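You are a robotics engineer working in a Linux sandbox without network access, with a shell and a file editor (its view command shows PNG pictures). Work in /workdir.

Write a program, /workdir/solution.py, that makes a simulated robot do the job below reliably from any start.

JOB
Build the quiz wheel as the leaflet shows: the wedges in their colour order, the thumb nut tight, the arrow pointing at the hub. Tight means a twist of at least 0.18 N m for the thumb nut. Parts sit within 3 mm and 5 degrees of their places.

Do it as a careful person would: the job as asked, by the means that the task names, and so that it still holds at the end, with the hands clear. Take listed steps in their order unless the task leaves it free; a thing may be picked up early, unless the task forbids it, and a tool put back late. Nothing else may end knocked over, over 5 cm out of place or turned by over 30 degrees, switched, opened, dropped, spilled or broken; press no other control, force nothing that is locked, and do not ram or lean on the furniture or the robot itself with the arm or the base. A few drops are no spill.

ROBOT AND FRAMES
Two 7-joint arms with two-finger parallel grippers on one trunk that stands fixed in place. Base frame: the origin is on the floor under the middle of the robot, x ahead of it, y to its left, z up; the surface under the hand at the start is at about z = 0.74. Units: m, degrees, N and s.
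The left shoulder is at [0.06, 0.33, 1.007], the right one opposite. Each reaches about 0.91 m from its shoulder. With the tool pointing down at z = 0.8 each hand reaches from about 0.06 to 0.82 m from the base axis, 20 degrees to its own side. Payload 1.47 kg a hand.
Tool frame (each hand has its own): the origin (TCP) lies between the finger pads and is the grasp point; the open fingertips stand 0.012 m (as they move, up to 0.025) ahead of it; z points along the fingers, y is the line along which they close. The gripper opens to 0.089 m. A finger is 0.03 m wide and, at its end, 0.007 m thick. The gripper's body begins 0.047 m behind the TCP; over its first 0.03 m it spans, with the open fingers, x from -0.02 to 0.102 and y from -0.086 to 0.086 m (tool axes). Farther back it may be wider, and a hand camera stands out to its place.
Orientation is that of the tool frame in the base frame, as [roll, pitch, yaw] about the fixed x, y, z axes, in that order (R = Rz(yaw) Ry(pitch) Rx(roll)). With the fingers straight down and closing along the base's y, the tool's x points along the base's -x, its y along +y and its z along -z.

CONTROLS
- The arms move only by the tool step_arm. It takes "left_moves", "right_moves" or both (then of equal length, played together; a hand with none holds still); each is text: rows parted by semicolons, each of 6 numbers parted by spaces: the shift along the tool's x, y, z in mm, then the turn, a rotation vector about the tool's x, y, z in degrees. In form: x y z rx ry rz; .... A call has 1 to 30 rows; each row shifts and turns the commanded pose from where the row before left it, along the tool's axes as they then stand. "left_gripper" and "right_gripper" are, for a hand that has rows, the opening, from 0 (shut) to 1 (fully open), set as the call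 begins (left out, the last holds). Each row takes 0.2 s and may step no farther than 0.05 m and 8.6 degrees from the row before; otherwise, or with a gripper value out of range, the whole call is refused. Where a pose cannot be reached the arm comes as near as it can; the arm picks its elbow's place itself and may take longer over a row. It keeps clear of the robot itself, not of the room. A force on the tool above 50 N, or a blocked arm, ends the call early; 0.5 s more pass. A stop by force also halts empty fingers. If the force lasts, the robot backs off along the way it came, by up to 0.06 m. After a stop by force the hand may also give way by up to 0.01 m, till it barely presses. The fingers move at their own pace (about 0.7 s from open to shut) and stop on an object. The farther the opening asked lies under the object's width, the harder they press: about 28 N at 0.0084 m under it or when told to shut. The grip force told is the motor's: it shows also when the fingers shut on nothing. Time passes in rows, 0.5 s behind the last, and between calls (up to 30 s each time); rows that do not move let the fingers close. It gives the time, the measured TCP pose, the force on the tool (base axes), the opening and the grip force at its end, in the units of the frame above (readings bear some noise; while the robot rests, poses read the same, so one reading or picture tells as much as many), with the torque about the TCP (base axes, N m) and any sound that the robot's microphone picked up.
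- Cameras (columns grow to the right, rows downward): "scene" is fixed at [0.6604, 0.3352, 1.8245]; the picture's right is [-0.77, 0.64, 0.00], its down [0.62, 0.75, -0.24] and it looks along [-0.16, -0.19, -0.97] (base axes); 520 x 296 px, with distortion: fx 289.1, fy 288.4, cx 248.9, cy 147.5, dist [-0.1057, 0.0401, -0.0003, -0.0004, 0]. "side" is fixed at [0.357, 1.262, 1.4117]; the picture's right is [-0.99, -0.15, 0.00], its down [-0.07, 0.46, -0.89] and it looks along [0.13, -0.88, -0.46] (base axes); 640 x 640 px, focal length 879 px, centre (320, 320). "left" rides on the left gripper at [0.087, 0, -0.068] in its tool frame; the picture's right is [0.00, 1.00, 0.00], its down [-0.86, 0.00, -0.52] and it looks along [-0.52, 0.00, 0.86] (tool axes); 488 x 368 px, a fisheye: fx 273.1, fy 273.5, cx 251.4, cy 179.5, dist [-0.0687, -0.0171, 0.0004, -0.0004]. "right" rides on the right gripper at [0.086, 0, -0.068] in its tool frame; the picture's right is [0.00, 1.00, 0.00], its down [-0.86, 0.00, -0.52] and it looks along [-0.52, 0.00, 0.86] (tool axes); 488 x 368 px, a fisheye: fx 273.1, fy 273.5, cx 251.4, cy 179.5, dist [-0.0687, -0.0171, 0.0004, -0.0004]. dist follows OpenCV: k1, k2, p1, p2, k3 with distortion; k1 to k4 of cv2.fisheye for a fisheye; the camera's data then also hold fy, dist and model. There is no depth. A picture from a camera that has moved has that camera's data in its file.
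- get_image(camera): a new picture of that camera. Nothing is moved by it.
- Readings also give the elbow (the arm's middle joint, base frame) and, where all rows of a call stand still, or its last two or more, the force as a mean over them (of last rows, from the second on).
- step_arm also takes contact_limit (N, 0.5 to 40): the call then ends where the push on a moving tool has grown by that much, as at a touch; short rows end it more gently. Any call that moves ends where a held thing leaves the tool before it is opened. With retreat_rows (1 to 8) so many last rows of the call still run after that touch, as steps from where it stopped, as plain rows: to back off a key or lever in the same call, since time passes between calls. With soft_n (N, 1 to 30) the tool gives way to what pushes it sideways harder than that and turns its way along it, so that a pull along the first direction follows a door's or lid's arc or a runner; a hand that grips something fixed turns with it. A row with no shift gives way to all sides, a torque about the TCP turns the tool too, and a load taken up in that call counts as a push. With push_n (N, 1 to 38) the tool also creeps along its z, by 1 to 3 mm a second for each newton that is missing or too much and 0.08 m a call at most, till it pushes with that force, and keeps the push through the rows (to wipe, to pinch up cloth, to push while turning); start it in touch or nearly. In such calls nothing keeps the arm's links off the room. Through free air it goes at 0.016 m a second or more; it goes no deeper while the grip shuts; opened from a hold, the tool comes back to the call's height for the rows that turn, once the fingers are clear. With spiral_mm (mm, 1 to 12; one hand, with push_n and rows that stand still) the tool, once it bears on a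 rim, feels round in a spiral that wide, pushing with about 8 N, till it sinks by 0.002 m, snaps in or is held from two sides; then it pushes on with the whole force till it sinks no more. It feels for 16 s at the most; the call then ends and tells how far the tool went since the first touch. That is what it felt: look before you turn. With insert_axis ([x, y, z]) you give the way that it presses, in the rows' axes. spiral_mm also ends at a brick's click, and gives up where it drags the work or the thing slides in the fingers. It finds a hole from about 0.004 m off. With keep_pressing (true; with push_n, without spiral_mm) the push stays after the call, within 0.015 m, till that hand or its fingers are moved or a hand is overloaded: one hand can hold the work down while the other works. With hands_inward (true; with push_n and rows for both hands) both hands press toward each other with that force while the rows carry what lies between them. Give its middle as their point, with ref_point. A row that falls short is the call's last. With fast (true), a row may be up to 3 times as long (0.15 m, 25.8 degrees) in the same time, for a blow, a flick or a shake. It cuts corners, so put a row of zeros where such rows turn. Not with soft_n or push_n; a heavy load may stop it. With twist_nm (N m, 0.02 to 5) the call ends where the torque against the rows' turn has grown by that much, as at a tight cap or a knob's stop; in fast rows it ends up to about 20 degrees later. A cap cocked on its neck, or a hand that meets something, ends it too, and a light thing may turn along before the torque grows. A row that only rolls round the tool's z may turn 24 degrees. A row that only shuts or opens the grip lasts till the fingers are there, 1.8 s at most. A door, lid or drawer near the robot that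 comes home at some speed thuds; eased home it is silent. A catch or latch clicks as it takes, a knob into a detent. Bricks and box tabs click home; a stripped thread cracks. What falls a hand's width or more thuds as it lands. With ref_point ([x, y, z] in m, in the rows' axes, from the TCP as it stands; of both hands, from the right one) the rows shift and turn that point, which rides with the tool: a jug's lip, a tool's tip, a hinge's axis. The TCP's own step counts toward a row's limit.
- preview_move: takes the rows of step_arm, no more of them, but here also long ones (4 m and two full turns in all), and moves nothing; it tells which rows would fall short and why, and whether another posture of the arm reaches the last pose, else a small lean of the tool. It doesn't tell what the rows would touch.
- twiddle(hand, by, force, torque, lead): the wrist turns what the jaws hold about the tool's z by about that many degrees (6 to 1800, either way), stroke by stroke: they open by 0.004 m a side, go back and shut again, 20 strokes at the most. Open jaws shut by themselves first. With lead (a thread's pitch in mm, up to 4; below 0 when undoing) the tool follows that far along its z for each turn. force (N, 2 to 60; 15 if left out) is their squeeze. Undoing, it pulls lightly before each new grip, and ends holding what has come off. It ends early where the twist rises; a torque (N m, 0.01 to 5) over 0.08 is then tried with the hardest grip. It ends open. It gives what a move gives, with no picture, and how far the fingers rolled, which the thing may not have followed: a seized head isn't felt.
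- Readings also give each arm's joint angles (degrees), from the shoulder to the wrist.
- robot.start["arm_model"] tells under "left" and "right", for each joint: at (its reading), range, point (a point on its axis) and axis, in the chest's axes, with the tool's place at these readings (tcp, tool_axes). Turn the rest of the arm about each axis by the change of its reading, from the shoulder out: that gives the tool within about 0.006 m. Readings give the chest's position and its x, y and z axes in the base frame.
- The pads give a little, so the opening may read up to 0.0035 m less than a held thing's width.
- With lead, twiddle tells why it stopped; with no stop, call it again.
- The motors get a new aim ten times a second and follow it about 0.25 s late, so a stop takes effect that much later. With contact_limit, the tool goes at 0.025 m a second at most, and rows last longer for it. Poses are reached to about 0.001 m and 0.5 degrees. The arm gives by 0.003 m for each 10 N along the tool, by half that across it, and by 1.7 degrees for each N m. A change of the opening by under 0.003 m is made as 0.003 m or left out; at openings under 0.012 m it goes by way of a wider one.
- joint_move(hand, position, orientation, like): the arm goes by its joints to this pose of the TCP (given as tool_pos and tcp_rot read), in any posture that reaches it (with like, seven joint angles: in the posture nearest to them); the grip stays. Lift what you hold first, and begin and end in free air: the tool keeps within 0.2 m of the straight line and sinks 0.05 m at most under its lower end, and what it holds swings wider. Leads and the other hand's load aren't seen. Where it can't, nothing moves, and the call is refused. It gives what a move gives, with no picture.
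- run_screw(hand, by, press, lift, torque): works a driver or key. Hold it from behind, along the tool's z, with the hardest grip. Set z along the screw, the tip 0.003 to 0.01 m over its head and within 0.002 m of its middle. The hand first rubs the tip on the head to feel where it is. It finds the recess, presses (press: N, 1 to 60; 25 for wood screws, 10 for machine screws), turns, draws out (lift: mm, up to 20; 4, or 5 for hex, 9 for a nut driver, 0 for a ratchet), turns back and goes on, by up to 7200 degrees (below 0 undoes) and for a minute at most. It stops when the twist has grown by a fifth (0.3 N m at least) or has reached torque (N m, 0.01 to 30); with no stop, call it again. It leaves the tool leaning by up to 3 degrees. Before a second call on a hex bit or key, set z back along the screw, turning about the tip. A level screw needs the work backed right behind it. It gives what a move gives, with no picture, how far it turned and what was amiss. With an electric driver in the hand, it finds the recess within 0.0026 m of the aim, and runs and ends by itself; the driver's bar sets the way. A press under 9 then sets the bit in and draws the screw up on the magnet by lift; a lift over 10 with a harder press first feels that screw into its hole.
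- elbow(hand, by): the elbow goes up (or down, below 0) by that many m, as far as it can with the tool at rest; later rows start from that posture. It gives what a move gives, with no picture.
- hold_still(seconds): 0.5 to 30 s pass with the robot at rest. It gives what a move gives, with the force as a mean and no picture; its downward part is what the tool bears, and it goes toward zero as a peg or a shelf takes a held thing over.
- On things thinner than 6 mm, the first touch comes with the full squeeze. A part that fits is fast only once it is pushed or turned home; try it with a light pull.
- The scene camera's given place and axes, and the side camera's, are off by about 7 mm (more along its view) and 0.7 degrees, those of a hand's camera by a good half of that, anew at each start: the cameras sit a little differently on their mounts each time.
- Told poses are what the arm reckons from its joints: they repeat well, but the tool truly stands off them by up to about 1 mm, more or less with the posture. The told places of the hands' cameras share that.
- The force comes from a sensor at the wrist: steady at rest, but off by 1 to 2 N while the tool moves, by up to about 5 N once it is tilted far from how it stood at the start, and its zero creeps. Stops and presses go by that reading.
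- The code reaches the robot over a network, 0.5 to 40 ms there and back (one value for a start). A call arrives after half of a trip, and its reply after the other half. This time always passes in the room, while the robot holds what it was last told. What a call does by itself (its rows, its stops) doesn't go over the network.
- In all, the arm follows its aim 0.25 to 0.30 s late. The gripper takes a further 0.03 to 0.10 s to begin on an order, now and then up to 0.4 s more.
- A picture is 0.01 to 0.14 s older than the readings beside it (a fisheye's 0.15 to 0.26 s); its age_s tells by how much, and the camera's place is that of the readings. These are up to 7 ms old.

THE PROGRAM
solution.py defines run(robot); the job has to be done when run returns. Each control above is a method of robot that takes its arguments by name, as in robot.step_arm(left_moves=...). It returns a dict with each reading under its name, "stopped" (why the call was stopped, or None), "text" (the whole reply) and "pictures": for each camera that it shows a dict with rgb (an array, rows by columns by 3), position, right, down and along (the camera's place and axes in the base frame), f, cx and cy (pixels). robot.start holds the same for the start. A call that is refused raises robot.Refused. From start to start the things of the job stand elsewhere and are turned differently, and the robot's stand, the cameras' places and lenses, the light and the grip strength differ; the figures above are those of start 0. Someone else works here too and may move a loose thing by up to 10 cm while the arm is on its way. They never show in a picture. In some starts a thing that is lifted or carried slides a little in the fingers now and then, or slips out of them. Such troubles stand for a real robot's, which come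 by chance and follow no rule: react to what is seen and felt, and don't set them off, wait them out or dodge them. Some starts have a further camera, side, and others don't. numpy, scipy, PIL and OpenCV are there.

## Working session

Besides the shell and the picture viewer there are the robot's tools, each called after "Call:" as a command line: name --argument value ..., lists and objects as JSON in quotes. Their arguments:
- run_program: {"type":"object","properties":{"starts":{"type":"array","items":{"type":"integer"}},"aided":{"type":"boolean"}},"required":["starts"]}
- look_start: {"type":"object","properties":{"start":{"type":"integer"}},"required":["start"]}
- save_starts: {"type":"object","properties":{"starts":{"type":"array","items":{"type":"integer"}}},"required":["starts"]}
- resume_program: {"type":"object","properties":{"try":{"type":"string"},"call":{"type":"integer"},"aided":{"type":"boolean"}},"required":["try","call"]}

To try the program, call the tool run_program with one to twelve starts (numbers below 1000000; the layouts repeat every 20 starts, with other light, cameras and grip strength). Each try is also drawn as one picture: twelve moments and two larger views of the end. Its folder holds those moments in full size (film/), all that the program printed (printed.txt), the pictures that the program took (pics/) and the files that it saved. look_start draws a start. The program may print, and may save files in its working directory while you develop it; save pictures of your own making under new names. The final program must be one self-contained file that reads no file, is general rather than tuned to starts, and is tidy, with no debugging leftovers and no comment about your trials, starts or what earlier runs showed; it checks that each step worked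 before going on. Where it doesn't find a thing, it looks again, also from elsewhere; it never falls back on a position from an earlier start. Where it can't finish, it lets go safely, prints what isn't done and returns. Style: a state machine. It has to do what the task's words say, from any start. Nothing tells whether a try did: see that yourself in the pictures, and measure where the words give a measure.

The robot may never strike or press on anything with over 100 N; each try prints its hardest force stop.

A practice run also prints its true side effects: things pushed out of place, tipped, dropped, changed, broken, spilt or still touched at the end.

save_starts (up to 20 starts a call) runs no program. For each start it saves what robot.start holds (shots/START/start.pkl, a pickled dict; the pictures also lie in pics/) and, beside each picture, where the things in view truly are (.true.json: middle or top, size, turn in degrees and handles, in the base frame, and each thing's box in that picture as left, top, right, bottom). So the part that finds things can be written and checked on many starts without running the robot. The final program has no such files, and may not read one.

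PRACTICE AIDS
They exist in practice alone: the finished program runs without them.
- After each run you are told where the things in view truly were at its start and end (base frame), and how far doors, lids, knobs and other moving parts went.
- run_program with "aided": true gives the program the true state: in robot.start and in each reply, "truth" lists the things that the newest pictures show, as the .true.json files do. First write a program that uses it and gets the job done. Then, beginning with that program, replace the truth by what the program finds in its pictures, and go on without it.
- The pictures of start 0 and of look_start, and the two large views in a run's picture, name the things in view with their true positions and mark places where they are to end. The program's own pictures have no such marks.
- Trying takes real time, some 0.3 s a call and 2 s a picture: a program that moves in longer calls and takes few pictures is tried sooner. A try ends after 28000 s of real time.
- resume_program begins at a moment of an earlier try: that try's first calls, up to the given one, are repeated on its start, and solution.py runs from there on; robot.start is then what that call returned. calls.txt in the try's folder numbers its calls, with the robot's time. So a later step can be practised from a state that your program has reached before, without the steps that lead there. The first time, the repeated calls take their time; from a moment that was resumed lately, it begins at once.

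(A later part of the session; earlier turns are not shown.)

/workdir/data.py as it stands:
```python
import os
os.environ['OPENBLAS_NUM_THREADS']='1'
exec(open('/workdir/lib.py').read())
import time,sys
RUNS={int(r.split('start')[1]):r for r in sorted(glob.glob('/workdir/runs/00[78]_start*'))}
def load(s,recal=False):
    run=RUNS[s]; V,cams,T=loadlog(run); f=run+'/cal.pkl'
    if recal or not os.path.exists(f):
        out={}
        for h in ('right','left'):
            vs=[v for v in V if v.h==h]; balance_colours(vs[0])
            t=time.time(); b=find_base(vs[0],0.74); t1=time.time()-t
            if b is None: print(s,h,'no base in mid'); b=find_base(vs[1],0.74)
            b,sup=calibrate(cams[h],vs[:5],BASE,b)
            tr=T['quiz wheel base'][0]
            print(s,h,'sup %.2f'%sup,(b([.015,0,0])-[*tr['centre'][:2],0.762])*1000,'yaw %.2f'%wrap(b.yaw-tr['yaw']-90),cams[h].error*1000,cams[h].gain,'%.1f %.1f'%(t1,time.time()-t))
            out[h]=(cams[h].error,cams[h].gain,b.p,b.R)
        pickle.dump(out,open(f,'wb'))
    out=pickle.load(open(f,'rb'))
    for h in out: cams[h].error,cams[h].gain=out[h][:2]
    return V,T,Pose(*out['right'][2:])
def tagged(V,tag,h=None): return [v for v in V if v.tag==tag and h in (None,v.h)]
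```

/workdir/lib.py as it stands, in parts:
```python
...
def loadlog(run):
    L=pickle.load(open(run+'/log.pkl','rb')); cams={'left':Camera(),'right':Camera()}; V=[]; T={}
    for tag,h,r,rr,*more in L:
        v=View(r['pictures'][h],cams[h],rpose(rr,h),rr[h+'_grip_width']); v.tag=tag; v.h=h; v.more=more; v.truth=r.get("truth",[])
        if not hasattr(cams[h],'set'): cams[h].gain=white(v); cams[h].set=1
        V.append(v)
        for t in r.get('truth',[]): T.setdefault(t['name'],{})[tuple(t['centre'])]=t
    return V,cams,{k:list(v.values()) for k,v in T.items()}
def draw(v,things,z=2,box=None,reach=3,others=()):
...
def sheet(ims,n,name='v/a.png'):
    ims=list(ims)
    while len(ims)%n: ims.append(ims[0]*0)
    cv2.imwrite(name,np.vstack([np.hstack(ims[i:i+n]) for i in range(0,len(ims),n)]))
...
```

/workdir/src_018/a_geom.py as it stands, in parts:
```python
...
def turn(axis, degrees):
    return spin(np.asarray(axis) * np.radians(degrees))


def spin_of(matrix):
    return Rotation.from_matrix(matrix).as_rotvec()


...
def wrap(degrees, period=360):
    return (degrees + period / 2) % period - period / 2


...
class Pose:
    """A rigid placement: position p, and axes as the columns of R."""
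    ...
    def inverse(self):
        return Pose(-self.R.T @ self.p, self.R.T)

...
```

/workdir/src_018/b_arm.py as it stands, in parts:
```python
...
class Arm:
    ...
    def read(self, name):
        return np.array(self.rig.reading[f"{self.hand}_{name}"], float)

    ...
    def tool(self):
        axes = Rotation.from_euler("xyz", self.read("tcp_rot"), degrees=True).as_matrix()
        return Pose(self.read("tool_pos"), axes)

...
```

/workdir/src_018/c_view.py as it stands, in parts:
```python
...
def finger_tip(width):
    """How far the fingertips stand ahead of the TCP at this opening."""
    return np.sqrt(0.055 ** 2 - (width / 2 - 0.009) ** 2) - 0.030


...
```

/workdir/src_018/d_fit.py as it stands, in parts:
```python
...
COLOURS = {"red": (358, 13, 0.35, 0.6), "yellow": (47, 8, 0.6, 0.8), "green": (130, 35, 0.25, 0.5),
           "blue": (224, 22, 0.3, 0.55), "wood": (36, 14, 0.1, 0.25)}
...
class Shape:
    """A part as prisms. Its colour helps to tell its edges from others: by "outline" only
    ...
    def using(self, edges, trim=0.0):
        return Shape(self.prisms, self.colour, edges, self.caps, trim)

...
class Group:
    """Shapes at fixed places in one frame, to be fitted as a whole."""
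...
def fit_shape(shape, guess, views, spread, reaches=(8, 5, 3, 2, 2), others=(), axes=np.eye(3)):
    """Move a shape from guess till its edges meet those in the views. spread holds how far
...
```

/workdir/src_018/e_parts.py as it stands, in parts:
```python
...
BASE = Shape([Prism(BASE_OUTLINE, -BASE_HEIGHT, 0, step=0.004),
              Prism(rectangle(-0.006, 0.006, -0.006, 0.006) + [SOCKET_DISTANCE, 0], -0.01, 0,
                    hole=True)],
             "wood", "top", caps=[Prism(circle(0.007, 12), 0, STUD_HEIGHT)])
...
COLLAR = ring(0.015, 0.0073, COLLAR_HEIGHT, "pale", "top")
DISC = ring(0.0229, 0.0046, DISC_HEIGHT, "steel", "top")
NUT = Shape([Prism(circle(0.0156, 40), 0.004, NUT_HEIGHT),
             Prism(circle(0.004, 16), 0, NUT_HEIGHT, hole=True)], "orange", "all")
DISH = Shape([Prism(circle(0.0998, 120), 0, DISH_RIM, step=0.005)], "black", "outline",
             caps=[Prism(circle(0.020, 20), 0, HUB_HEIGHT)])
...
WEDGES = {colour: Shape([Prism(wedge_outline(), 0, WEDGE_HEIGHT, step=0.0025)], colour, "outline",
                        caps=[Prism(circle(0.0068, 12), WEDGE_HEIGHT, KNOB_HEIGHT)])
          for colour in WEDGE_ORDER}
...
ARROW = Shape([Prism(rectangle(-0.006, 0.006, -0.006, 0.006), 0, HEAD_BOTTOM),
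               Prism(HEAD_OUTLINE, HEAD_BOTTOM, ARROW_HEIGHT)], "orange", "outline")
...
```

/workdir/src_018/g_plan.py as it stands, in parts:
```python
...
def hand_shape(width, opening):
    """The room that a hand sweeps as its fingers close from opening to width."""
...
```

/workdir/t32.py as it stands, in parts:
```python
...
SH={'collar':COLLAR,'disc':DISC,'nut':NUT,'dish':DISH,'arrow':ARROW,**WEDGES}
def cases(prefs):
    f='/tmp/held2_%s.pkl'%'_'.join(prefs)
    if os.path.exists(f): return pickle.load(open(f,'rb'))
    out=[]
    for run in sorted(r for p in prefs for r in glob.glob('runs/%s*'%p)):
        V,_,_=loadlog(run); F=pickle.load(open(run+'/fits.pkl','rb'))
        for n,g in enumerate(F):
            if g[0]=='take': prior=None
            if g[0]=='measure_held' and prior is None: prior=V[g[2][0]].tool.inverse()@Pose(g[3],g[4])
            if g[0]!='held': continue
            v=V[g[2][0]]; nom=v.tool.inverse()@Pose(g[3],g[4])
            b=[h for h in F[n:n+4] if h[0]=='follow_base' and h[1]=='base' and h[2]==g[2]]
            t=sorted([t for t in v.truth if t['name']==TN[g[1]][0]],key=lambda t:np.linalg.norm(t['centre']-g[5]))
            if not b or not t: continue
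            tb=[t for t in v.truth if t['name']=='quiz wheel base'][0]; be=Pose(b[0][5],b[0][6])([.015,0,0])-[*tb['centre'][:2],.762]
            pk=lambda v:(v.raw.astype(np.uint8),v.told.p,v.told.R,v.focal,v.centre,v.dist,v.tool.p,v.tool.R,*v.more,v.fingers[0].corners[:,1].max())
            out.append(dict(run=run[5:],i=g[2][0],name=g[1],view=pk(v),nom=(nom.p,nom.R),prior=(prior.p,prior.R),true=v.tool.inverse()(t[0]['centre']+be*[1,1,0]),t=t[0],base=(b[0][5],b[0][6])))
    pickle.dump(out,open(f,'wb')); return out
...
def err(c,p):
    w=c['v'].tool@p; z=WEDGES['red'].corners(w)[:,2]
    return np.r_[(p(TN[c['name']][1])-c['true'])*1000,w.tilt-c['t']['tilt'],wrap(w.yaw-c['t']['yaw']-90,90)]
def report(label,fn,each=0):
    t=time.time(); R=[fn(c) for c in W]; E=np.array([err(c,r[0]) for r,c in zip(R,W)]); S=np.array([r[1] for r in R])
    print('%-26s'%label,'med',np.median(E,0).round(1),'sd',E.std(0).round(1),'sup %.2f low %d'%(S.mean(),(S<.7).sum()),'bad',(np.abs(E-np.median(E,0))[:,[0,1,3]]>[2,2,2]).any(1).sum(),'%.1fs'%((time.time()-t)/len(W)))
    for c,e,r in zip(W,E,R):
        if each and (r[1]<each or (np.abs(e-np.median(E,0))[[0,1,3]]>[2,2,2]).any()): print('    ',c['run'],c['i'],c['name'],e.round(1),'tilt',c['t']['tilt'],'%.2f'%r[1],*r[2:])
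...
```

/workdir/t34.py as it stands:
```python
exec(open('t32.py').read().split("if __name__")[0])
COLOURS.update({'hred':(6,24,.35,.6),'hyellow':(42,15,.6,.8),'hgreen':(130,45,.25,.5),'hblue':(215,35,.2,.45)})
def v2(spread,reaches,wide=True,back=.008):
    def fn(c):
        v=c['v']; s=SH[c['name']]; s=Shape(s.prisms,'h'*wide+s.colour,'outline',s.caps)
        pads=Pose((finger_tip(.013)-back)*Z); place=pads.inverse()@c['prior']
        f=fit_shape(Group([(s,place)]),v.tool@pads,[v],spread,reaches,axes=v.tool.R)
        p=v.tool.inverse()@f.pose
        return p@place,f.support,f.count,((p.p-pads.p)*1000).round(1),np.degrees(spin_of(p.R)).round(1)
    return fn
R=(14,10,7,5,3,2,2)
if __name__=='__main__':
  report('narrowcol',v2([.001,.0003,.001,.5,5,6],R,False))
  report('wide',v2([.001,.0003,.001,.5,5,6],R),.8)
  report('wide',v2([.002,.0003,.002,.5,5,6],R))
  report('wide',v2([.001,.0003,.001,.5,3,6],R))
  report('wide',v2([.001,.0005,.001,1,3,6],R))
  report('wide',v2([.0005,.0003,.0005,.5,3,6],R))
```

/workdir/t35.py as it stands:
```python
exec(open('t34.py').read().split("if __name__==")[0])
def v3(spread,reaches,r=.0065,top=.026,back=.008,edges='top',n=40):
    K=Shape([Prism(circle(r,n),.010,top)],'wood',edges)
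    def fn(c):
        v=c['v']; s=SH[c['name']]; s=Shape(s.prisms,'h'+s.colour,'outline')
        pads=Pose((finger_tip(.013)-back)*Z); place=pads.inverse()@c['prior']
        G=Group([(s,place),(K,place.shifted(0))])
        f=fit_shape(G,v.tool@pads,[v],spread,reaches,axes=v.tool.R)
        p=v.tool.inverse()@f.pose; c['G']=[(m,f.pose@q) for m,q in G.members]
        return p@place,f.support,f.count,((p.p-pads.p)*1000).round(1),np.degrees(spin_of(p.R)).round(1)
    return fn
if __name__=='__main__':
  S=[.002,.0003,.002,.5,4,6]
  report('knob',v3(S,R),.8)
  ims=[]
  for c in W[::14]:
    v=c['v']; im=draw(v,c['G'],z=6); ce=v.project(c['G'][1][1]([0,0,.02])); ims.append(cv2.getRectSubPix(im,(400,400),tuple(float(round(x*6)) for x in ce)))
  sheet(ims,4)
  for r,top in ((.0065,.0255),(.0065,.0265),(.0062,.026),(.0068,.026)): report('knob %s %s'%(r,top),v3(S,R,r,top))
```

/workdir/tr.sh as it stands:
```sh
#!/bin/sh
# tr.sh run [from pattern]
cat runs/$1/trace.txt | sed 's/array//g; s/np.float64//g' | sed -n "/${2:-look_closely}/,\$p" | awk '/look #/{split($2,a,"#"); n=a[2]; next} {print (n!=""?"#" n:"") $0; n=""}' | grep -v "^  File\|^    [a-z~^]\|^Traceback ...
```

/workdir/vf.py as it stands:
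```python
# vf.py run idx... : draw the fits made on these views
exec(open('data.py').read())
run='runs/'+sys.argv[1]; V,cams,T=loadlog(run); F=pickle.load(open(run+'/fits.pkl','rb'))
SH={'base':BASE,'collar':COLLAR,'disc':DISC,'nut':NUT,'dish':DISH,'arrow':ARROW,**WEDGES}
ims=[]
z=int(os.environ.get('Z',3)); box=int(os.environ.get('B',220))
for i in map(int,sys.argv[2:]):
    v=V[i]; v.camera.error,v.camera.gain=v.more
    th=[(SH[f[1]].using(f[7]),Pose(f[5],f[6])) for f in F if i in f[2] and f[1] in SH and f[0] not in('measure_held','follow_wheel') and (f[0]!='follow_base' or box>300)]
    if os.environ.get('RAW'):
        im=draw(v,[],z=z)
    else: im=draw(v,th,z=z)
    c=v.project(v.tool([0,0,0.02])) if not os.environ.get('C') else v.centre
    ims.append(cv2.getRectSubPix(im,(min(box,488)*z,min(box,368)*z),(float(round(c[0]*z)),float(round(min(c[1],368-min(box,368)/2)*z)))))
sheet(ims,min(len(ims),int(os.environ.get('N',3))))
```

View /workdir/v/a.png

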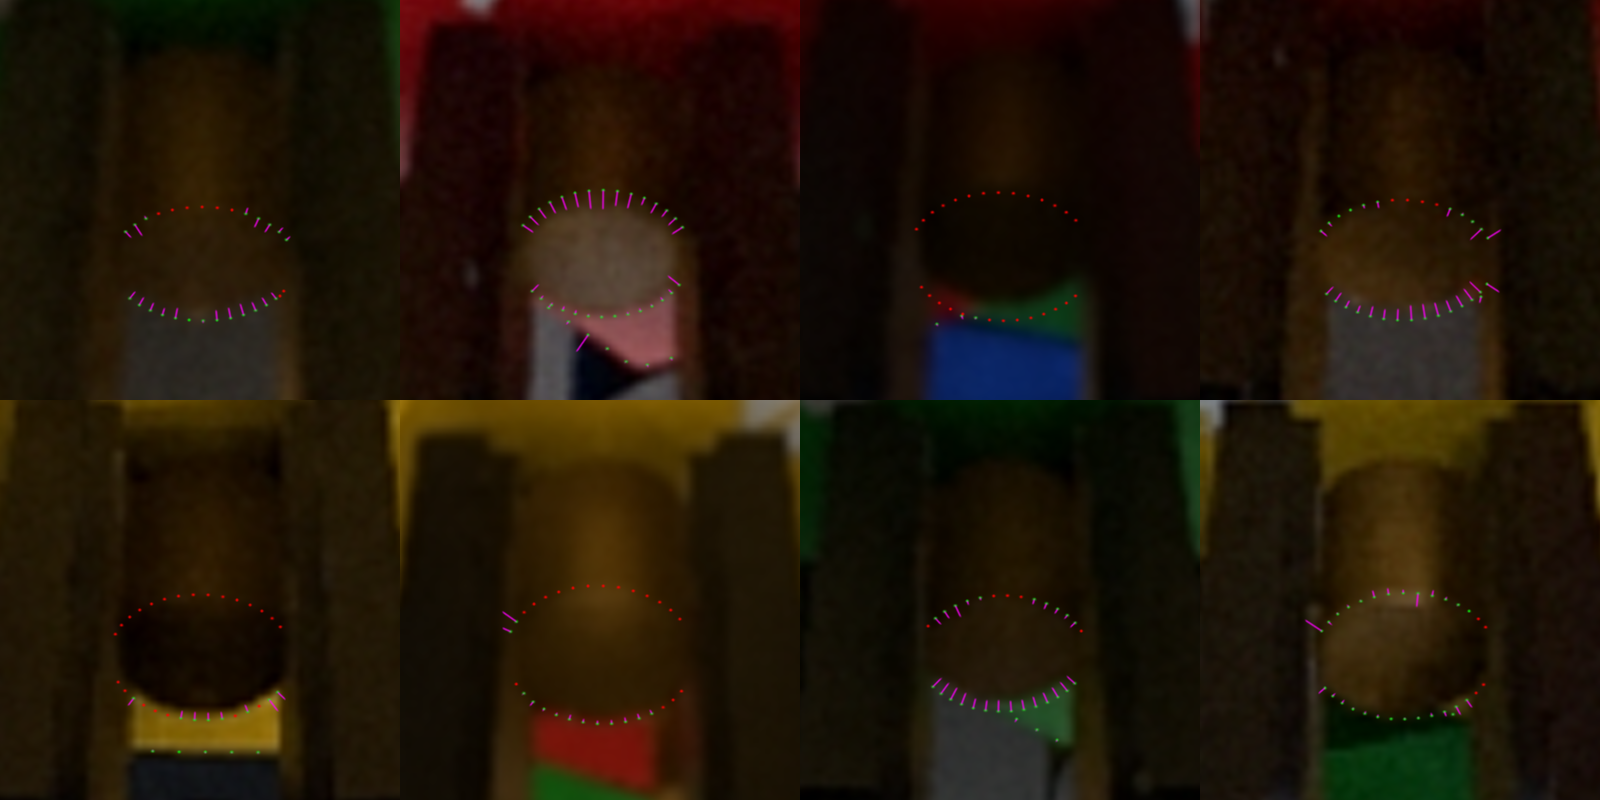

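```bash
cd /workdir && cat > t36.py <<'E'
exec(open('t35.py').read().split("if __name__=='__main__':\n  S=")[0])
S=[.002,.0003,.002,.5,4,6]
report('none',v2(S,R))
for r,top in ((.0055,.026),(.005,.026),(.0052,.0255),(.0056,.025)):
    report('knob %s %s'%(r,top),v3(S,R,r,top))
    report('knob all %s %s'%(r,top),v3(S,R,r,top,edges='all'))
E
python3 t36.py | head -40
```

```text
none                       med [-0.2 -0.1  0.8 -0.2 -0.1] sd [0.7 0.5 0.9 1.1 0.4] sup 0.98 low 0 bad 8 0.0s
knob 0.0055 0.026          med [-0.2 -0.   0.8  0.  -0.1] sd [0.6 0.5 0.8 0.8 0.4] sup 0.79 low 14 bad 3 0.1s
knob all 0.0055 0.026      med [-0.3 -0.1  1.  -0.1 -0.1] sd [0.7 0.5 0.8 1.  0.4] sup 0.69 low 63 bad 9 0.1s
knob 0.005 0.026           med [-0.1 -0.1  0.6  0.  -0. ] sd [0.7 0.5 0.9 0.9 0.4] sup 0.74 low 25 bad 4 0.1s
knob all 0.005 0.026       med [-0.1 -0.1  0.6  0.1 -0. ] sd [0.7 0.5 0.9 1.2 0.4] sup 0.61 low 109 bad 10 0.1s
knob 0.0052 0.0255         med [-0.1 -0.1  0.5 -0.  -0. ] sd [0.6 0.5 1.  0.9 0.4] sup 0.74 low 36 bad 3 0.1s
knob all 0.0052 0.0255     med [-0.2 -0.1  0.6  0.  -0. ] sd [0.7 0.5 1.  1.1 0.4] sup 0.61 low 109 bad 6 0.1s
knob 0.0056 0.025          med [-0.1 -0.1  0.3 -0.  -0. ] sd [0.7 0.5 1.1 0.9 0.4] sup 0.75 low 40 bad 3 0.1s
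knob all 0.0056 0.025      med [-0.2 -0.1  0.6 -0.1 -0. ] sd [0.7 0.5 1.2 1.  0.4] sup 0.66 low 75 bad 9 0.1s
```

```bash
cd /workdir && ./tr.sh 018_start108 "STATE ARROW" 190 | head -48
```

```text
STATE ARROW call 574 t 1031.6
#103  look_closely call 585 cpu 3.1 ('arrow', '[518.5 -51.9 746.7] yaw 167.9 tilt 71.0')
  plan_grip call 585 cpu 25.1 ('post', 'cost 0.5 lean 11 roll 44 open 26')
#104   fit take arrow sup 0.84 n100 moved [-0.2  0.1 -0.3] [ 1.1 -0.1  0.2]
   call 591 step_arm right {'contact_limit': 4} -> row 13 (right): touch [509.8 -69.3 773.4] F [0.2, 0.3, 0.5] T [-0.04, 0.0, -0.01] w 0.0255 t 1088.8
  take call 592 cpu 0.1 ('arrow', 0.012, ([0.3, 0. , 2.1]))
#105   fit measure_held arrow sup 0.71 n10 moved [ 0.4 -0.6  0.5] [ 0.  -0.1  0.2]
  measure_held call 597 cpu 0.0 (([0.3, 0. , 2.1]), ([0., 0., 0.]), 0.012)
#106   fit pass_over arrow sup 0.00 n103 moved [0. 0. 0.] [0. 0. 0.]
#107   fit take arrow sup 0.00 n105 moved [0. 0. 0.] [0. 0. 0.]
  take SETBACK the arrow is not where it was
SETBACK ARROW the arrow is not where it was
#108   fit follow_base group2 sup 0.91 n261 moved [0.4 0.1 0. ] [-0.  0.  0.]
  follow_wheel call 609 cpu 0.9 {0: '-7.3/1.0', 1: '-8.9/2.6', 2: '-7.7/0.4', 3: '-7.7/0.4', 4: '-8.3/0.8', 5: '-7.6/0.3', 6: '-5.7/-0.3', 7: '-6.3/0.6'}
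STATE ARROW call 609 t 1122.1
#109   fit measure_held arrow sup 0.86 n7 moved [ 0.4 -0.6  0.5] [-0.   0.   0.1]
  measure_held call 614 cpu 0.0 (([0.3, 0. , 2.1]), ([0., 0., 0.]), 0.012)
#110   fit pass_over arrow sup 0.00 n102 moved [0. 0. 0.] [0. 0. 0.]
#111   fit take arrow sup 0.00 n105 moved [0. 0. 0.] [0. 0. 0.]
  take SETBACK the arrow is not where it was
SETBACK ARROW the arrow is not where it was
#112   fit follow_base group2 sup 0.93 n261 moved [0.1 0.2 0. ] [-0.  0.  0.]
  follow_wheel call 626 cpu 0.8 {0: '-7.2/1.1', 1: '-7.5/0.6', 2: '-7.9/0.4', 3: '-7.9/0.5', 4: '-8.3/0.9', 5: '-7.7/0.6', 6: '-5.6/-0.3', 7: '-6.4/0.6'}
STATE ARROW call 626 t 1158.8
   call 628 joint_move left {} ->  [ 349.4  440.2 1000.3] F [-0.3, 0.4, -0.2] T [-0.06, -0.05, -0.01] w 0.0887 t 1170.4
#113   fit measure_held arrow sup 0.67 n6 moved [ 0.4 -0.7  0.5] [-0.   0.2 -0.1]
  measure_held call 632 cpu 0.0 (([0.3, 0. , 2.1]), ([0., 0., 0.]), 0.012)
#114   fit pass_over arrow sup 0.00 n103 moved [0. 0. 0.] [0. 0. 0.]
#115   fit take arrow sup 0.00 n105 moved [0. 0. 0.] [0. 0. 0.]
  take SETBACK the arrow is not where it was
SETBACK ARROW the arrow is not where it was
   call 642 step_arm right {'contact_limit': 6} -> row 14 (right): touch [ 543.2 -218.   813.3] F [0.3, 0.2, -0.2] T [-0.03, 0.02, -0.01] w 0.012 t 1197.2
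#116   fit follow_base group2 sup 0.94 n262 moved [-0.1 -0.1  0. ] [-0.  0.  0.]
  follow_wheel call 648 cpu 0.8 {0: '-7.2/1.2', 1: '-7.5/1.0', 2: '-7.8/0.3', 3: '-7.8/0.3', 4: '-8.5/0.9', 5: '-7.0/-0.1', 6: '-5.6/-0.3', 7: '-6.4/0.6'}
STATE ARROW call 648 t 1207.9
#117   fit measure_held arrow sup 0.83 n6 moved [ 0.6 -1.4  0.9] [-0.   0.3 -0.1]
  measure_held call 653 cpu 0.0 (([0.3, 0. , 2.1]), ([0., 0., 0.]), 0.012)
#118   fit pass_over arrow sup 0.03 n117 moved [-1.7  3.7 -2.1] [-0.1 -0.1 -0. ]
#119   fit take arrow sup 0.01 n118 moved [-0.1  0.2 -0. ] [-0. -0. -0.]
  take SETBACK the arrow is not where it was
SETBACK ARROW the arrow is not where it was
#120   fit follow_base group2 sup 0.93 n262 moved [-0.  -0.3  0. ] [-0.  0.  0.]
  follow_wheel call 665 cpu 0.7 {0: '-7.3/1.1', 1: '-9.0/2.5', 2: '-7.8/0.7', 3: '-7.7/0.6', 4: '-8.3/1.3', 5: '-7.0/-0.2', 6: '-5.7/-0.2', 7: '-6.4/0.5'}
STATE ARROW call 665 t 1243.5
#121   fit measure_held arrow sup 0.92 n10 moved [ 0.2 -0.2  0.2] [-0.   0.1 -0. ]
  measure_held call 670 cpu 0.0 (([0.3, 0. , 2.1]), ([0., 0., 0.]), 0.012)
#122   fit pass_over arrow sup 0.06 n118 moved [-2.5  4.2 -2.4] [ 0.1 -0.1 -0. ]
#123   fit take arrow sup 0.01 n119 moved [-0.   0.1 -0. ] [-0. -0. -0.]
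```

```bash
cd /workdir && B=488 Z=1 N=3 python3 vf.py 018_start108 103 104 105 106 107 118 && python3 -c "
import cv2;im=cv2.imread('v/a.png');print(im.shape)"
```

```text
(736, 1464, 3)
```

View /workdir/v/a.png

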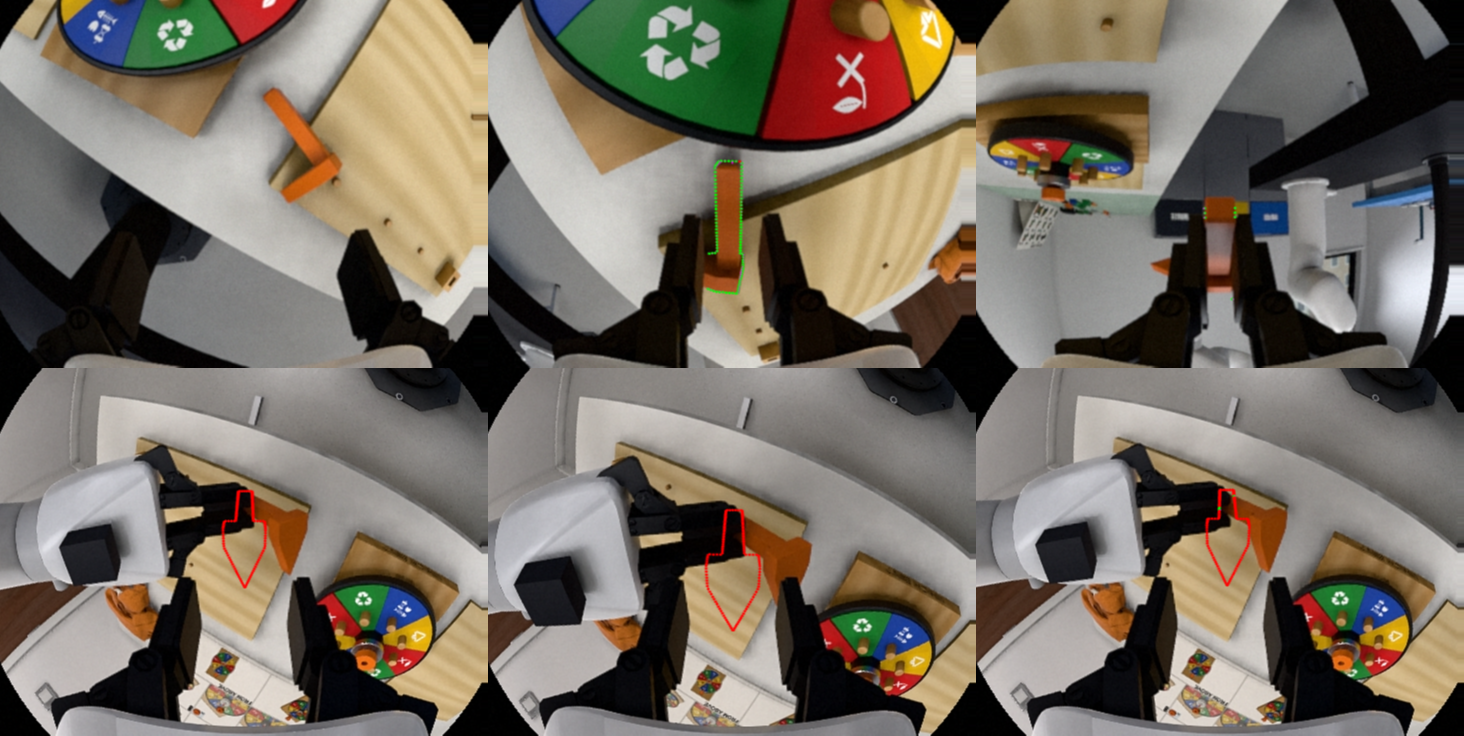

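```bash
cd /workdir && cat > t37.py <<'E'
exec(open('t32.py').read().split("if __name__")[0])
COLOURS.update({'hred':(6,24,.35,.6),'hyellow':(42,15,.6,.8),'hgreen':(130,45,.25,.5),'hblue':(215,35,.2,.45)})
WID={'collar':.030,'disc':.046,'nut':.0315,'dish':.04,'arrow':.028}
def held_shape(n):
    s=SH[n]
    return Shape(s.prisms,'h'+s.colour,'outline',s.caps) if n in WEDGES else s.using('all',0.0004*(n in('collar','disc','nut')))
def gen(shape,tool,prior,width,v,slide,side,swings,hand=(),good=.9,gain=.08):
    pads=Pose((finger_tip(width)-.008)*Z); place=pads.inverse()@prior; G=Group([(shape,place)]); fr=tool@pads
    near=fit_shape(G,fr,[v],[slide,side,slide,1,2,3],(4,3,2,2),hand,tool.R); how='near'
    if near.support<good:
        fits=[fit_shape(G,fr@Pose(R=turn(Y,s)),[v],[2*slide,side,2*slide,.5,5,6],(14,10,7,5,3,2,2),hand,tool.R) for s in swings]
        far=max(fits,key=lambda f:f.support*(f.count>45))
        if far.support>max(.7,near.support+gain): how='far(%.2f)'%near.support; near=far
    p=tool.inverse()@near.pose
    return p@place,near.support,near.count,how,((p.p-pads.p)*1000).round(1),np.degrees(spin_of(p.R)).round(1)
def fn(c,**k):
    n=c['name']; return gen(held_shape(n),c['v'].tool,c['prior'],WID.get(n,.013),c['v'],.003 if n=='arrow' else .001,.0004,(-10,0,10),**k)
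if __name__=='__main__':
    report('gen',fn); report('gen .95',lambda c:fn(c,good=.97,gain=.03)); report('gen 1',lambda c:fn(c,good=1.1,gain=0))
    for n in WID:
        cs=[c for c in C if c['name']==n]; R=[fn(c,good=.97,gain=.03) for c in cs]; E=np.array([err(c,r[0])[:4] for c,r in zip(cs,R)])
        print(n,len(cs),'med',np.median(E,0).round(1),'sd',E.std(0).round(1),'sup %.2f'%np.mean([r[1] for r in R]),[(c['run'][9:],r[3],round(r[1],2),e.round(1)) for c,r,e in zip(cs,R,E) if r[3]!='near' or r[1]<.6])
    for run in sorted(glob.glob('runs/018*')):
        V,_,_=loadlog(run); F=pickle.load(open(run+'/fits.pkl','rb'))
        for k,g in enumerate(F):
            if g[0]=='pass_over':
                h=F[k-1]; tool=V[h[2][0]].tool; v=V[g[2][0]]; v.camera.error,v.camera.gain=v.more; t=time.time()
                r=gen(ARROW,tool,tool.inverse()@Pose(g[3],g[4]),.012,v,.003,.003,range(-60,61,12),[(hand_shape(.012,.012),tool)],.8)
                tr=[t for t in v.truth if 'arrow' in t['name']][0]
                print(run[9:],g[2],'%.2f'%r[1],*r[2:],(((tool@r[0])([.017,0,.037])-tr['centre'])*1000).round(1),'%.1fs'%(time.time()-t))
E
sed -i 's/a-g\]/a-g]/' lib.py; python3 t37.py | head -50
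```

```text
gen                        med [-0.1 -0.1  0.5 -0.1 -0.1] sd [0.6 0.5 0.9 1.  0.4] sup 0.97 low 0 bad 6 0.0s
gen .95                    med [-0.1 -0.1  0.6 -0.1 -0.1] sd [0.6 0.5 0.9 1.  0.5] sup 0.98 low 0 bad 8 0.1s
gen 1                      med [-0.2 -0.1  0.7  0.  -0.1] sd [0.6 0.5 0.9 1.1 0.5] sup 0.98 low 0 bad 9 0.1s
collar 14 med [ 0.1 -0.3  0.4  0. ] sd [0.5 0.4 0.9 3.2] sup 0.80 [('100', 'far(0.70)', np.float64(0.73), array([-0. , -0.4, -0.1, -1.4])), ('107', 'far(0.43)', np.float64(0.83), array([ 0.2, -0.3, -0.6,  0.3])), ('108', 'far(0.81)', np.float64(0.85), array([ 1. , -1. , -0.4,  0. ])), ('115', 'far(0.88)', np.float64(0.92), array([-0.3, -0.6,  0.8,  0.5]))]
disc 13 med [-0.   0.3  0.2  0.3] sd [0.6 0.5 0.9 1. ] sup 0.88 []
nut 12 med [-0.4  0.2  0.5 -1.2] sd [0.5 0.7 1.  0.7] sup 0.80 [('102', 'far(0.82)', np.float64(0.87), array([-0.3,  0.8,  1.9,  0.3])), ('104', 'far(0.73)', np.float64(0.78), array([ 0.3,  0.1, -0.5, -1.4]))]
dish 12 med [ 0.4  0.  -1.1  0.6] sd [0.6 0.5 1.1 0.5] sup 0.94 [('104', 'far(0.60)', np.float64(0.97), array([ 0.6,  0.1, -2.1,  0.9])), ('108', 'far(0.92)', np.float64(0.96), array([ 0.3, -0.8, -0.9,  0.3])), ('115', 'far(0.93)', np.float64(1.0), array([ 0.6,  0.1, -1. ,  0.7]))]
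arrow 11 med [ 0.2  0.1 -0.1 -0.3] sd [1.2 0.6 1.  0.8] sup 0.86 [('102', 'far(0.61)', np.float64(0.89), array([-0.7,  0.8,  1. , -1.3])), ('104', 'far(0.51)', np.float64(0.92), array([ 2.6,  0.3, -1.4, -0. ])), ('115', 'far(0.58)', np.float64(0.89), array([-0.6,  0. , -0.6, -1. ]))]
start100 [108] 0.89 119 near [ 1.8 -1.   2.4] [ 0.5 -3.2  0.4] [ 1.3  0.4 -1.4] 0.0s
start102 [163] 0.96 119 near [-0.7  0.7 -2.9] [-0.8 -1.3 -0.1] [-0.2 -0.2  1. ] 0.0s
start105 [101] 0.91 117 near [-2.5  0.6 -0.1] [ 0.2  0.5 -0.1] [-1.2  0.4  2.9] 0.0s
start108 [106] 0.99 93 far(0.00) [ 1.4 -1.1  7.5] [ 0.4 32.9 -2.8] [ 0.3 -0.1 -1.2] 0.7s
start108 [110] 0.99 94 far(0.00) [ 0.8 -1.1  7. ] [ 0.3 33.5 -2.1] [ 0.2 -0.  -1.1] 0.6s
start108 [114] 0.96 98 far(0.00) [ 2.3 -0.6  9.1] [ 0.5 40.4 -1.9] [ 0.7 -0.2 -1.4] 0.5s
start108 [118] 0.98 101 far(0.00) [ 1.1 -0.4  8.1] [ 0.4 36.7 -1.7] [ 0.9  0.  -1.2] 0.5s
start108 [122] 0.97 103 far(0.00) [ 0.5 -0.4  8.1] [ 0.5 42.2 -1.1] [ 0.2 -0.  -0.2] 0.5s
start110 [114] 0.89 108 near [ 1.   1.7 -1.6] [ 0.   3.7 -0.1] [-2.2  0.2 -0. ] 0.0s
start112 [105] 0.90 112 near [-0.9  0.7  1.1] [ 0.3 -0.  -2.2] [-0.9  2.6  1. ] 0.0s
start113 [99] 0.77 119 near [ 1.6  0.9 -2.1] [ 0.8 -1.8 -1.8] [-0.8  0.9  1. ] 0.5s
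start115 [97] 0.92 116 near [ 0.8 -1.3 -2.2] [ 1.3 -0.9 -0.9] [-1.1 -0.   1. ] 0.0s
start116 [243] 0.96 118 near [1.1 0.1 1.1] [-0.7  3.   1.7] [ 0.3  0.4 -0.1] 0.0s
start119 [99] 0.79 121 near [-1.1 -0.8  0. ] [ 0.   0.1 -2.1] [-0.7  2.7  0.6] 0.5s
```

```bash
cd /workdir && for n in collar dish disc; do echo -n "$n: "; grep -h "let_go $n" runs/018_*/trace.txt | sed 's/array//g' | awk '{gsub(/[\[\]]/," "); printf "%s/%s ", $5,$9}'; echo; done; for s in 102 116; do ./tr.sh 018_start$s "STATE COLLAR" 250 | grep -B4 -A6 "spiral_mm" | head -12; done; grep -h -A1 "spiral_mm" runs/01[78]*/trace.txt | grep text | cut -c1-200
```

```text
collar: 0.2/0.1 0.9/0.1 3.3/0.3 0./0.1 0.7/0.1 1.6/0.2 0.4/0.3 -0./1.2 0.3/0.3 0.1/0.6 2.8/0.2 -1./1.1 33.3/0.2 0./0.1 
dish: 13.6/0.1 13.1/0.1 14.6/0.0 14./0.2 13.8/1.4 14./0.0 13.7/0.1 13.6/0.1 21.1/0.4 13.4/0.2 13./0.3 13.1/0.2 
disc: 43.4/0.2 41.7/0.2 44./0.2 43.9/0.1 43.5/0.2 43.9/0.1 44./0.2 43.1/0.9 44.1/0.2 43.9/0.3 43.3/0.1 43.2/0.2 
#27   fit measure_held collar sup 0.80 n72 moved [-0.5 -0.2  1.2] [-0.3 -0.1  0.1]
  measure_held call 123 cpu 0.0 (([-0.1, -0. , -0.5]), ([-0.3, -0.1, -0.1]), 0.0296)
   fit follow_base group1 sup 1.00 n151 moved [-0.2 -0.1  0. ] [-0. -0. -0.]
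   call 126 step_arm right {'contact_limit': 5} -> row 15 (right): touch [514.  -84.7 827.6] F [-0.6, 0.4, -0.2] T [-0.06, -0.1, 0.01] w 0.0296 t 222.4
   call 127 step_arm right {'push_n': 10, 'spiral_mm': 5} ->  [500.9 -83.3 786.3] F [-6.4, 1.8, 12.8] T [-0.25, 0.01, -0.13] w 0.0296 t 236.6
      text: the right tool went since the first touch: [-0.0131, 0.0013, 0.0001]
   call 128 step_arm right {'contact_limit': 5} -> row 3 (right): touch [501.  -83.4 786.4] F [-0.2, 0.4, 0.0] T [-0.06, -0.07, 0.01] w 0.0296 t 237.7
  let_go collar [-13.1   0.9   0.9] yaw 40.3 tilt 0.1 F [-0.2  0.4  0. ] call 128
#28   fit follow_base group1 sup 0.63 n212 moved [-0.   1.8 -0. ] [0. 0. 3.]
   call 137 step_arm right {'contact_limit': 4} -> row 3 (right): touch [514.4 -82.3 829.7] F [-0.7, 0.6, 0.8] T [-0.07, -0.09, 0.0] w 0.0191 t 248.6
   call 138 step_arm right {'push_n': 8} ->  [514.7 -81.9 829.5] F [-3.2, 0.2, 8.5] T [-0.07, 0.11, 0.03] w 0.0195 t 249.7
--
#17   fit measure_held collar sup 0.77 n75 moved [-0.3 -0.6  0.9] [-0.8 -0.4 -0.1]
  measure_held call 66 cpu 0.7 (([-0.7,  0.1, -0.7]), ([-0.8, -0.4,  0.1]), 0.0297)
   fit follow_base group1 sup 1.00 n163 moved [-0.  -0.2  0. ] [-0. -0. -0.]
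   call 68 step_arm right {'contact_limit': 5} -> row 14 (right): touch [364.9  82.  829. ] F [0.1, -0.1, 0.0] T [0.0, 0.03, 0.0] w 0.0297 t 132.9
   call 69 step_arm right {'push_n': 10, 'spiral_mm': 5} ->  [355.6  80.5 786.9] F [-5.7, -12.2, 13.2] T [-0.01, 0.1, 0.05] w 0.0297 t 144.1
      text: the right tool went since the first touch: [-0.0091, -0.0019, -0.0006]
   call 70 step_arm right {'contact_limit': 5} ->  [355.6  80.6 786.8] F [-5.4, -13.0, 15.2] T [-0.04, 0.11, 0.08] w 0.0297 t 145.2
  let_go collar [-9.2 -2.1 -1. ] yaw 98.6 tilt 1.1 F [ -5.4 -13.   15.2] call 70
#18   fit follow_base group1 sup 0.64 n232 moved [-2.6 -2.9  0. ] [-0.   0.   0.4]
   call 80 step_arm right {'contact_limit': 4} -> row 2 (right): touch [361.9  79.  832.9] F [0.0, -0.3, 0.1] T [0.04, 0.04, 0.0] w 0.0189 t 157.7
   call 81 step_arm right {'push_n': 8} ->  [362.2  79.4 830.6] F [-2.2, -1.7, 9.2] T [0.03, 0.2, 0.03] w 0.0189 t 158.8
      text: the right tool went since the first touch: [-0.002, -0.0011, -0.0072]
      text: the right tool went since the first touch: [-0.0014, -0.0022, -0.0296]
      text: the left tool went since the first touch: [-0.0023, 0.0, -0.017]
      text: the right tool went since the first touch: [-0.0012, -0.0006, -0.0423]
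      text: the right tool went since the first touch: [-0.0008, -0.0009, -0.0089]
      text: the right tool went since the first touch: [-0.0008, -0.001, -0.0419]
      text: the left tool went since the first touch: [-0.0024, -0.004, -0.0026]
      text: the left tool went since the first touch: [-0.0024, -0.0048, -0.004]
      text: the left tool went since the first touch: [-0.0038, -0.001, -0.0169]
      text: the right tool went since the first touch: [-0.0021, -0.0025, -0.0438]
      text: the right tool went since the first touch: [0.0, 0.0, -0.0169]
      text: the right tool went since the first touch: [-0.0019, -0.0011, -0.0428]
      text: the right tool went since the first touch: [-0.0033, -0.0015, -0.0315]
      text: the right tool went since the first touch: [0.0, -0.0002, -0.0166]
      text: the right tool went since the first touch: [-0.0014, -0.0014, -0.041]
      text: the right tool went since the first touch: [-0.0028, -0.0026, -0.0317]
      text: the right tool went since the first touch: [-0.0011, -0.0005, -0.0414]
      text: the right tool went since the first touch: [-0.0004, -0.0009, -0.0169]
      text: the right tool went since the first touch: [0.0, -0.001, -0.0399]
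      text: the right tool went since the first touch: [-0.0017, 0.0004, -0.0007]
      text: the right tool went since the first touch: [-0.0131, 0.0013, 0.0001]
      text: the right tool went since the first touch: [-0.0001, 0.0001, -0.0166]
      text: the right tool went since the first touch: [-0.0037, -0.005, -0.0001]
      text: the right tool went since the first touch: [-0.0004, -0.0001, -0.0416]
      text: the right tool went since the first touch: [-0.0002, -0.0006, -0.042]
      text: the right tool went since the first touch: [-0.0011, -0.0021, -0.0005]
      text: the right tool went since the first touch: [-0.0004, -0.0004, -0.0418]
      text: the right tool went since the first touch: [-0.0091, -0.0019, -0.0006]
```

```bash
cd /workdir && cat > t38.py <<'E'
exec(open('data.py').read())
import re
rows=[]
for run in sorted(glob.glob('runs/%s*'%sys.argv[1])):
    V,_,_=loadlog(run); F=[f for f in pickle.load(open(run+'/fits.pkl','rb')) if f[0]=='follow_base' and f[1]=='base']
    L=[l for l in open(run+'/trace.txt') if 'fit follow_base' in l]
    for f,l in zip(F,L):
        v=V[f[2][0]]; tb=[t for t in v.truth if t['name']=='quiz wheel base']
        if not tb: continue
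        tb=tb[0]; P=Pose(f[5],f[6]); e=(P([.015,0,0])-[*tb['centre'][:2],.762])*1000
        rows.append((run[9:],f[2][0],v.tag,l.split()[2],float(l.split()[4]),int(l.split()[5][1:]),e.round(1),round(wrap(P.yaw-tb['yaw']-90,180),1)))
S=np.array([r[4] for r in rows]); print(len(S),np.percentile(S,[1,5,10,25,50]))
E=np.array([r[6] for r in rows]); print('err sd',E.std(0),'p99',np.percentile(np.abs(E),99,axis=0))
for r in rows:
    if r[4]<.72 or np.linalg.norm(r[6][:2])>2.6 or r[5]<100: print(*r)
E
python3 t38.py 018 | head -60
```

```text
404 [0.64 0.73 0.77 0.82 0.9 ]
err sd [1.14 0.71 0.77] p99 [1.9 1.7 2.6]
start100 22 take group1 1.0 25 [-0.2 -0.8 -0.8] -0.2
start100 64 take group2 0.65 161 [ 0.6 -0.3 -1.4] -0.4
start100 70 take group2 0.71 213 [ 1.   0.1 -1.4] -0.4
start102 28 measure_held group1 0.63 212 [12.9 -0.4 -2.7] -0.5
start102 29 feel_top group1 0.59 224 [11.7 -1.4 -0.8] -0.8
start102 58 take group1 0.97 44 [-0.   0.1 -2.6] -0.4
start104 22 take group1 1.0 39 [-0.2 -0.3 -0.2] -0.5
start104 91 take group2 0.65 79 [0.4 0.3 0.3] -0.3
start105 26 take group1 1.0 36 [ 0.2 -0.8  1.2] 0.5
start107 22 take group1 1.0 26 [ 0.8 -0.5 -0.1] -0.5
start107 104 take group2 0.6 80 [ 0.2 -0.3  0.3] -0.2
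start108 23 take group1 1.0 36 [ 0.6 -0.7 -0.8] -0.3
start110 22 take group1 0.9 17 [-0.2  0.6 -0.4] -0.0
start110 61 take group2 0.7 213 [-0.5  1.4 -0.9] -0.4
start110 100 take group2 0.56 106 [0.3 1.3 0.2] 0.4
start110 102 follow_wheel group2 0.64 116 [-0.8  1.1  0.1] 0.2
start112 22 take group1 1.0 39 [-0.2 -0.3 -0.6] -0.0
start112 53 take group2 0.64 175 [-0.3  0.5 -0.2] 0.1
start113 22 take group1 0.97 35 [-0.6 -2.2 -0.7] 0.2
start115 26 take group1 1.0 42 [ 0.7  0.2 -1. ] -0.6
start115 55 take group2 0.7 172 [-0.1 -0.8 -0.3] -1.0
start116 18 measure_held group1 0.64 232 [ 7.  -0.6 -0.1] 0.1
start116 116 take group1 0.93 15 [ 0.9  0.4 -0.1] -0.2
start119 22 take group1 1.0 47 [-0.   1.  -0.4] 0.2
```

```bash
cd /workdir && cat > t39.py <<'E'
exec(open('data.py').read())
ims=[]
for run,i in (('110',100),('107',104),('100',64),('112',53)):
    run='runs/018_start'+run; V,_,_=loadlog(run); F=pickle.load(open(run+'/fits.pkl','rb')); v=V[i]; v.camera.error,v.camera.gain=v.more
    SH={'base':BASE,'collar':COLLAR,'disc':DISC,'nut':NUT,'dish':DISH,'arrow':ARROW,**WEDGES}
    th=[(SH[f[1]].using(f[7]),Pose(f[5],f[6])) for f in F if i in f[2] and f[0]=='follow_base']
    oth=[(SH[f[1]],Pose(f[5],f[6])) for f in F if i in f[2] and f[0]=='held']
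    ims.append(draw(v,th,z=2,others=oth))
sheet(ims,2)
E
python3 t39.py
```

```text
(no output)
```

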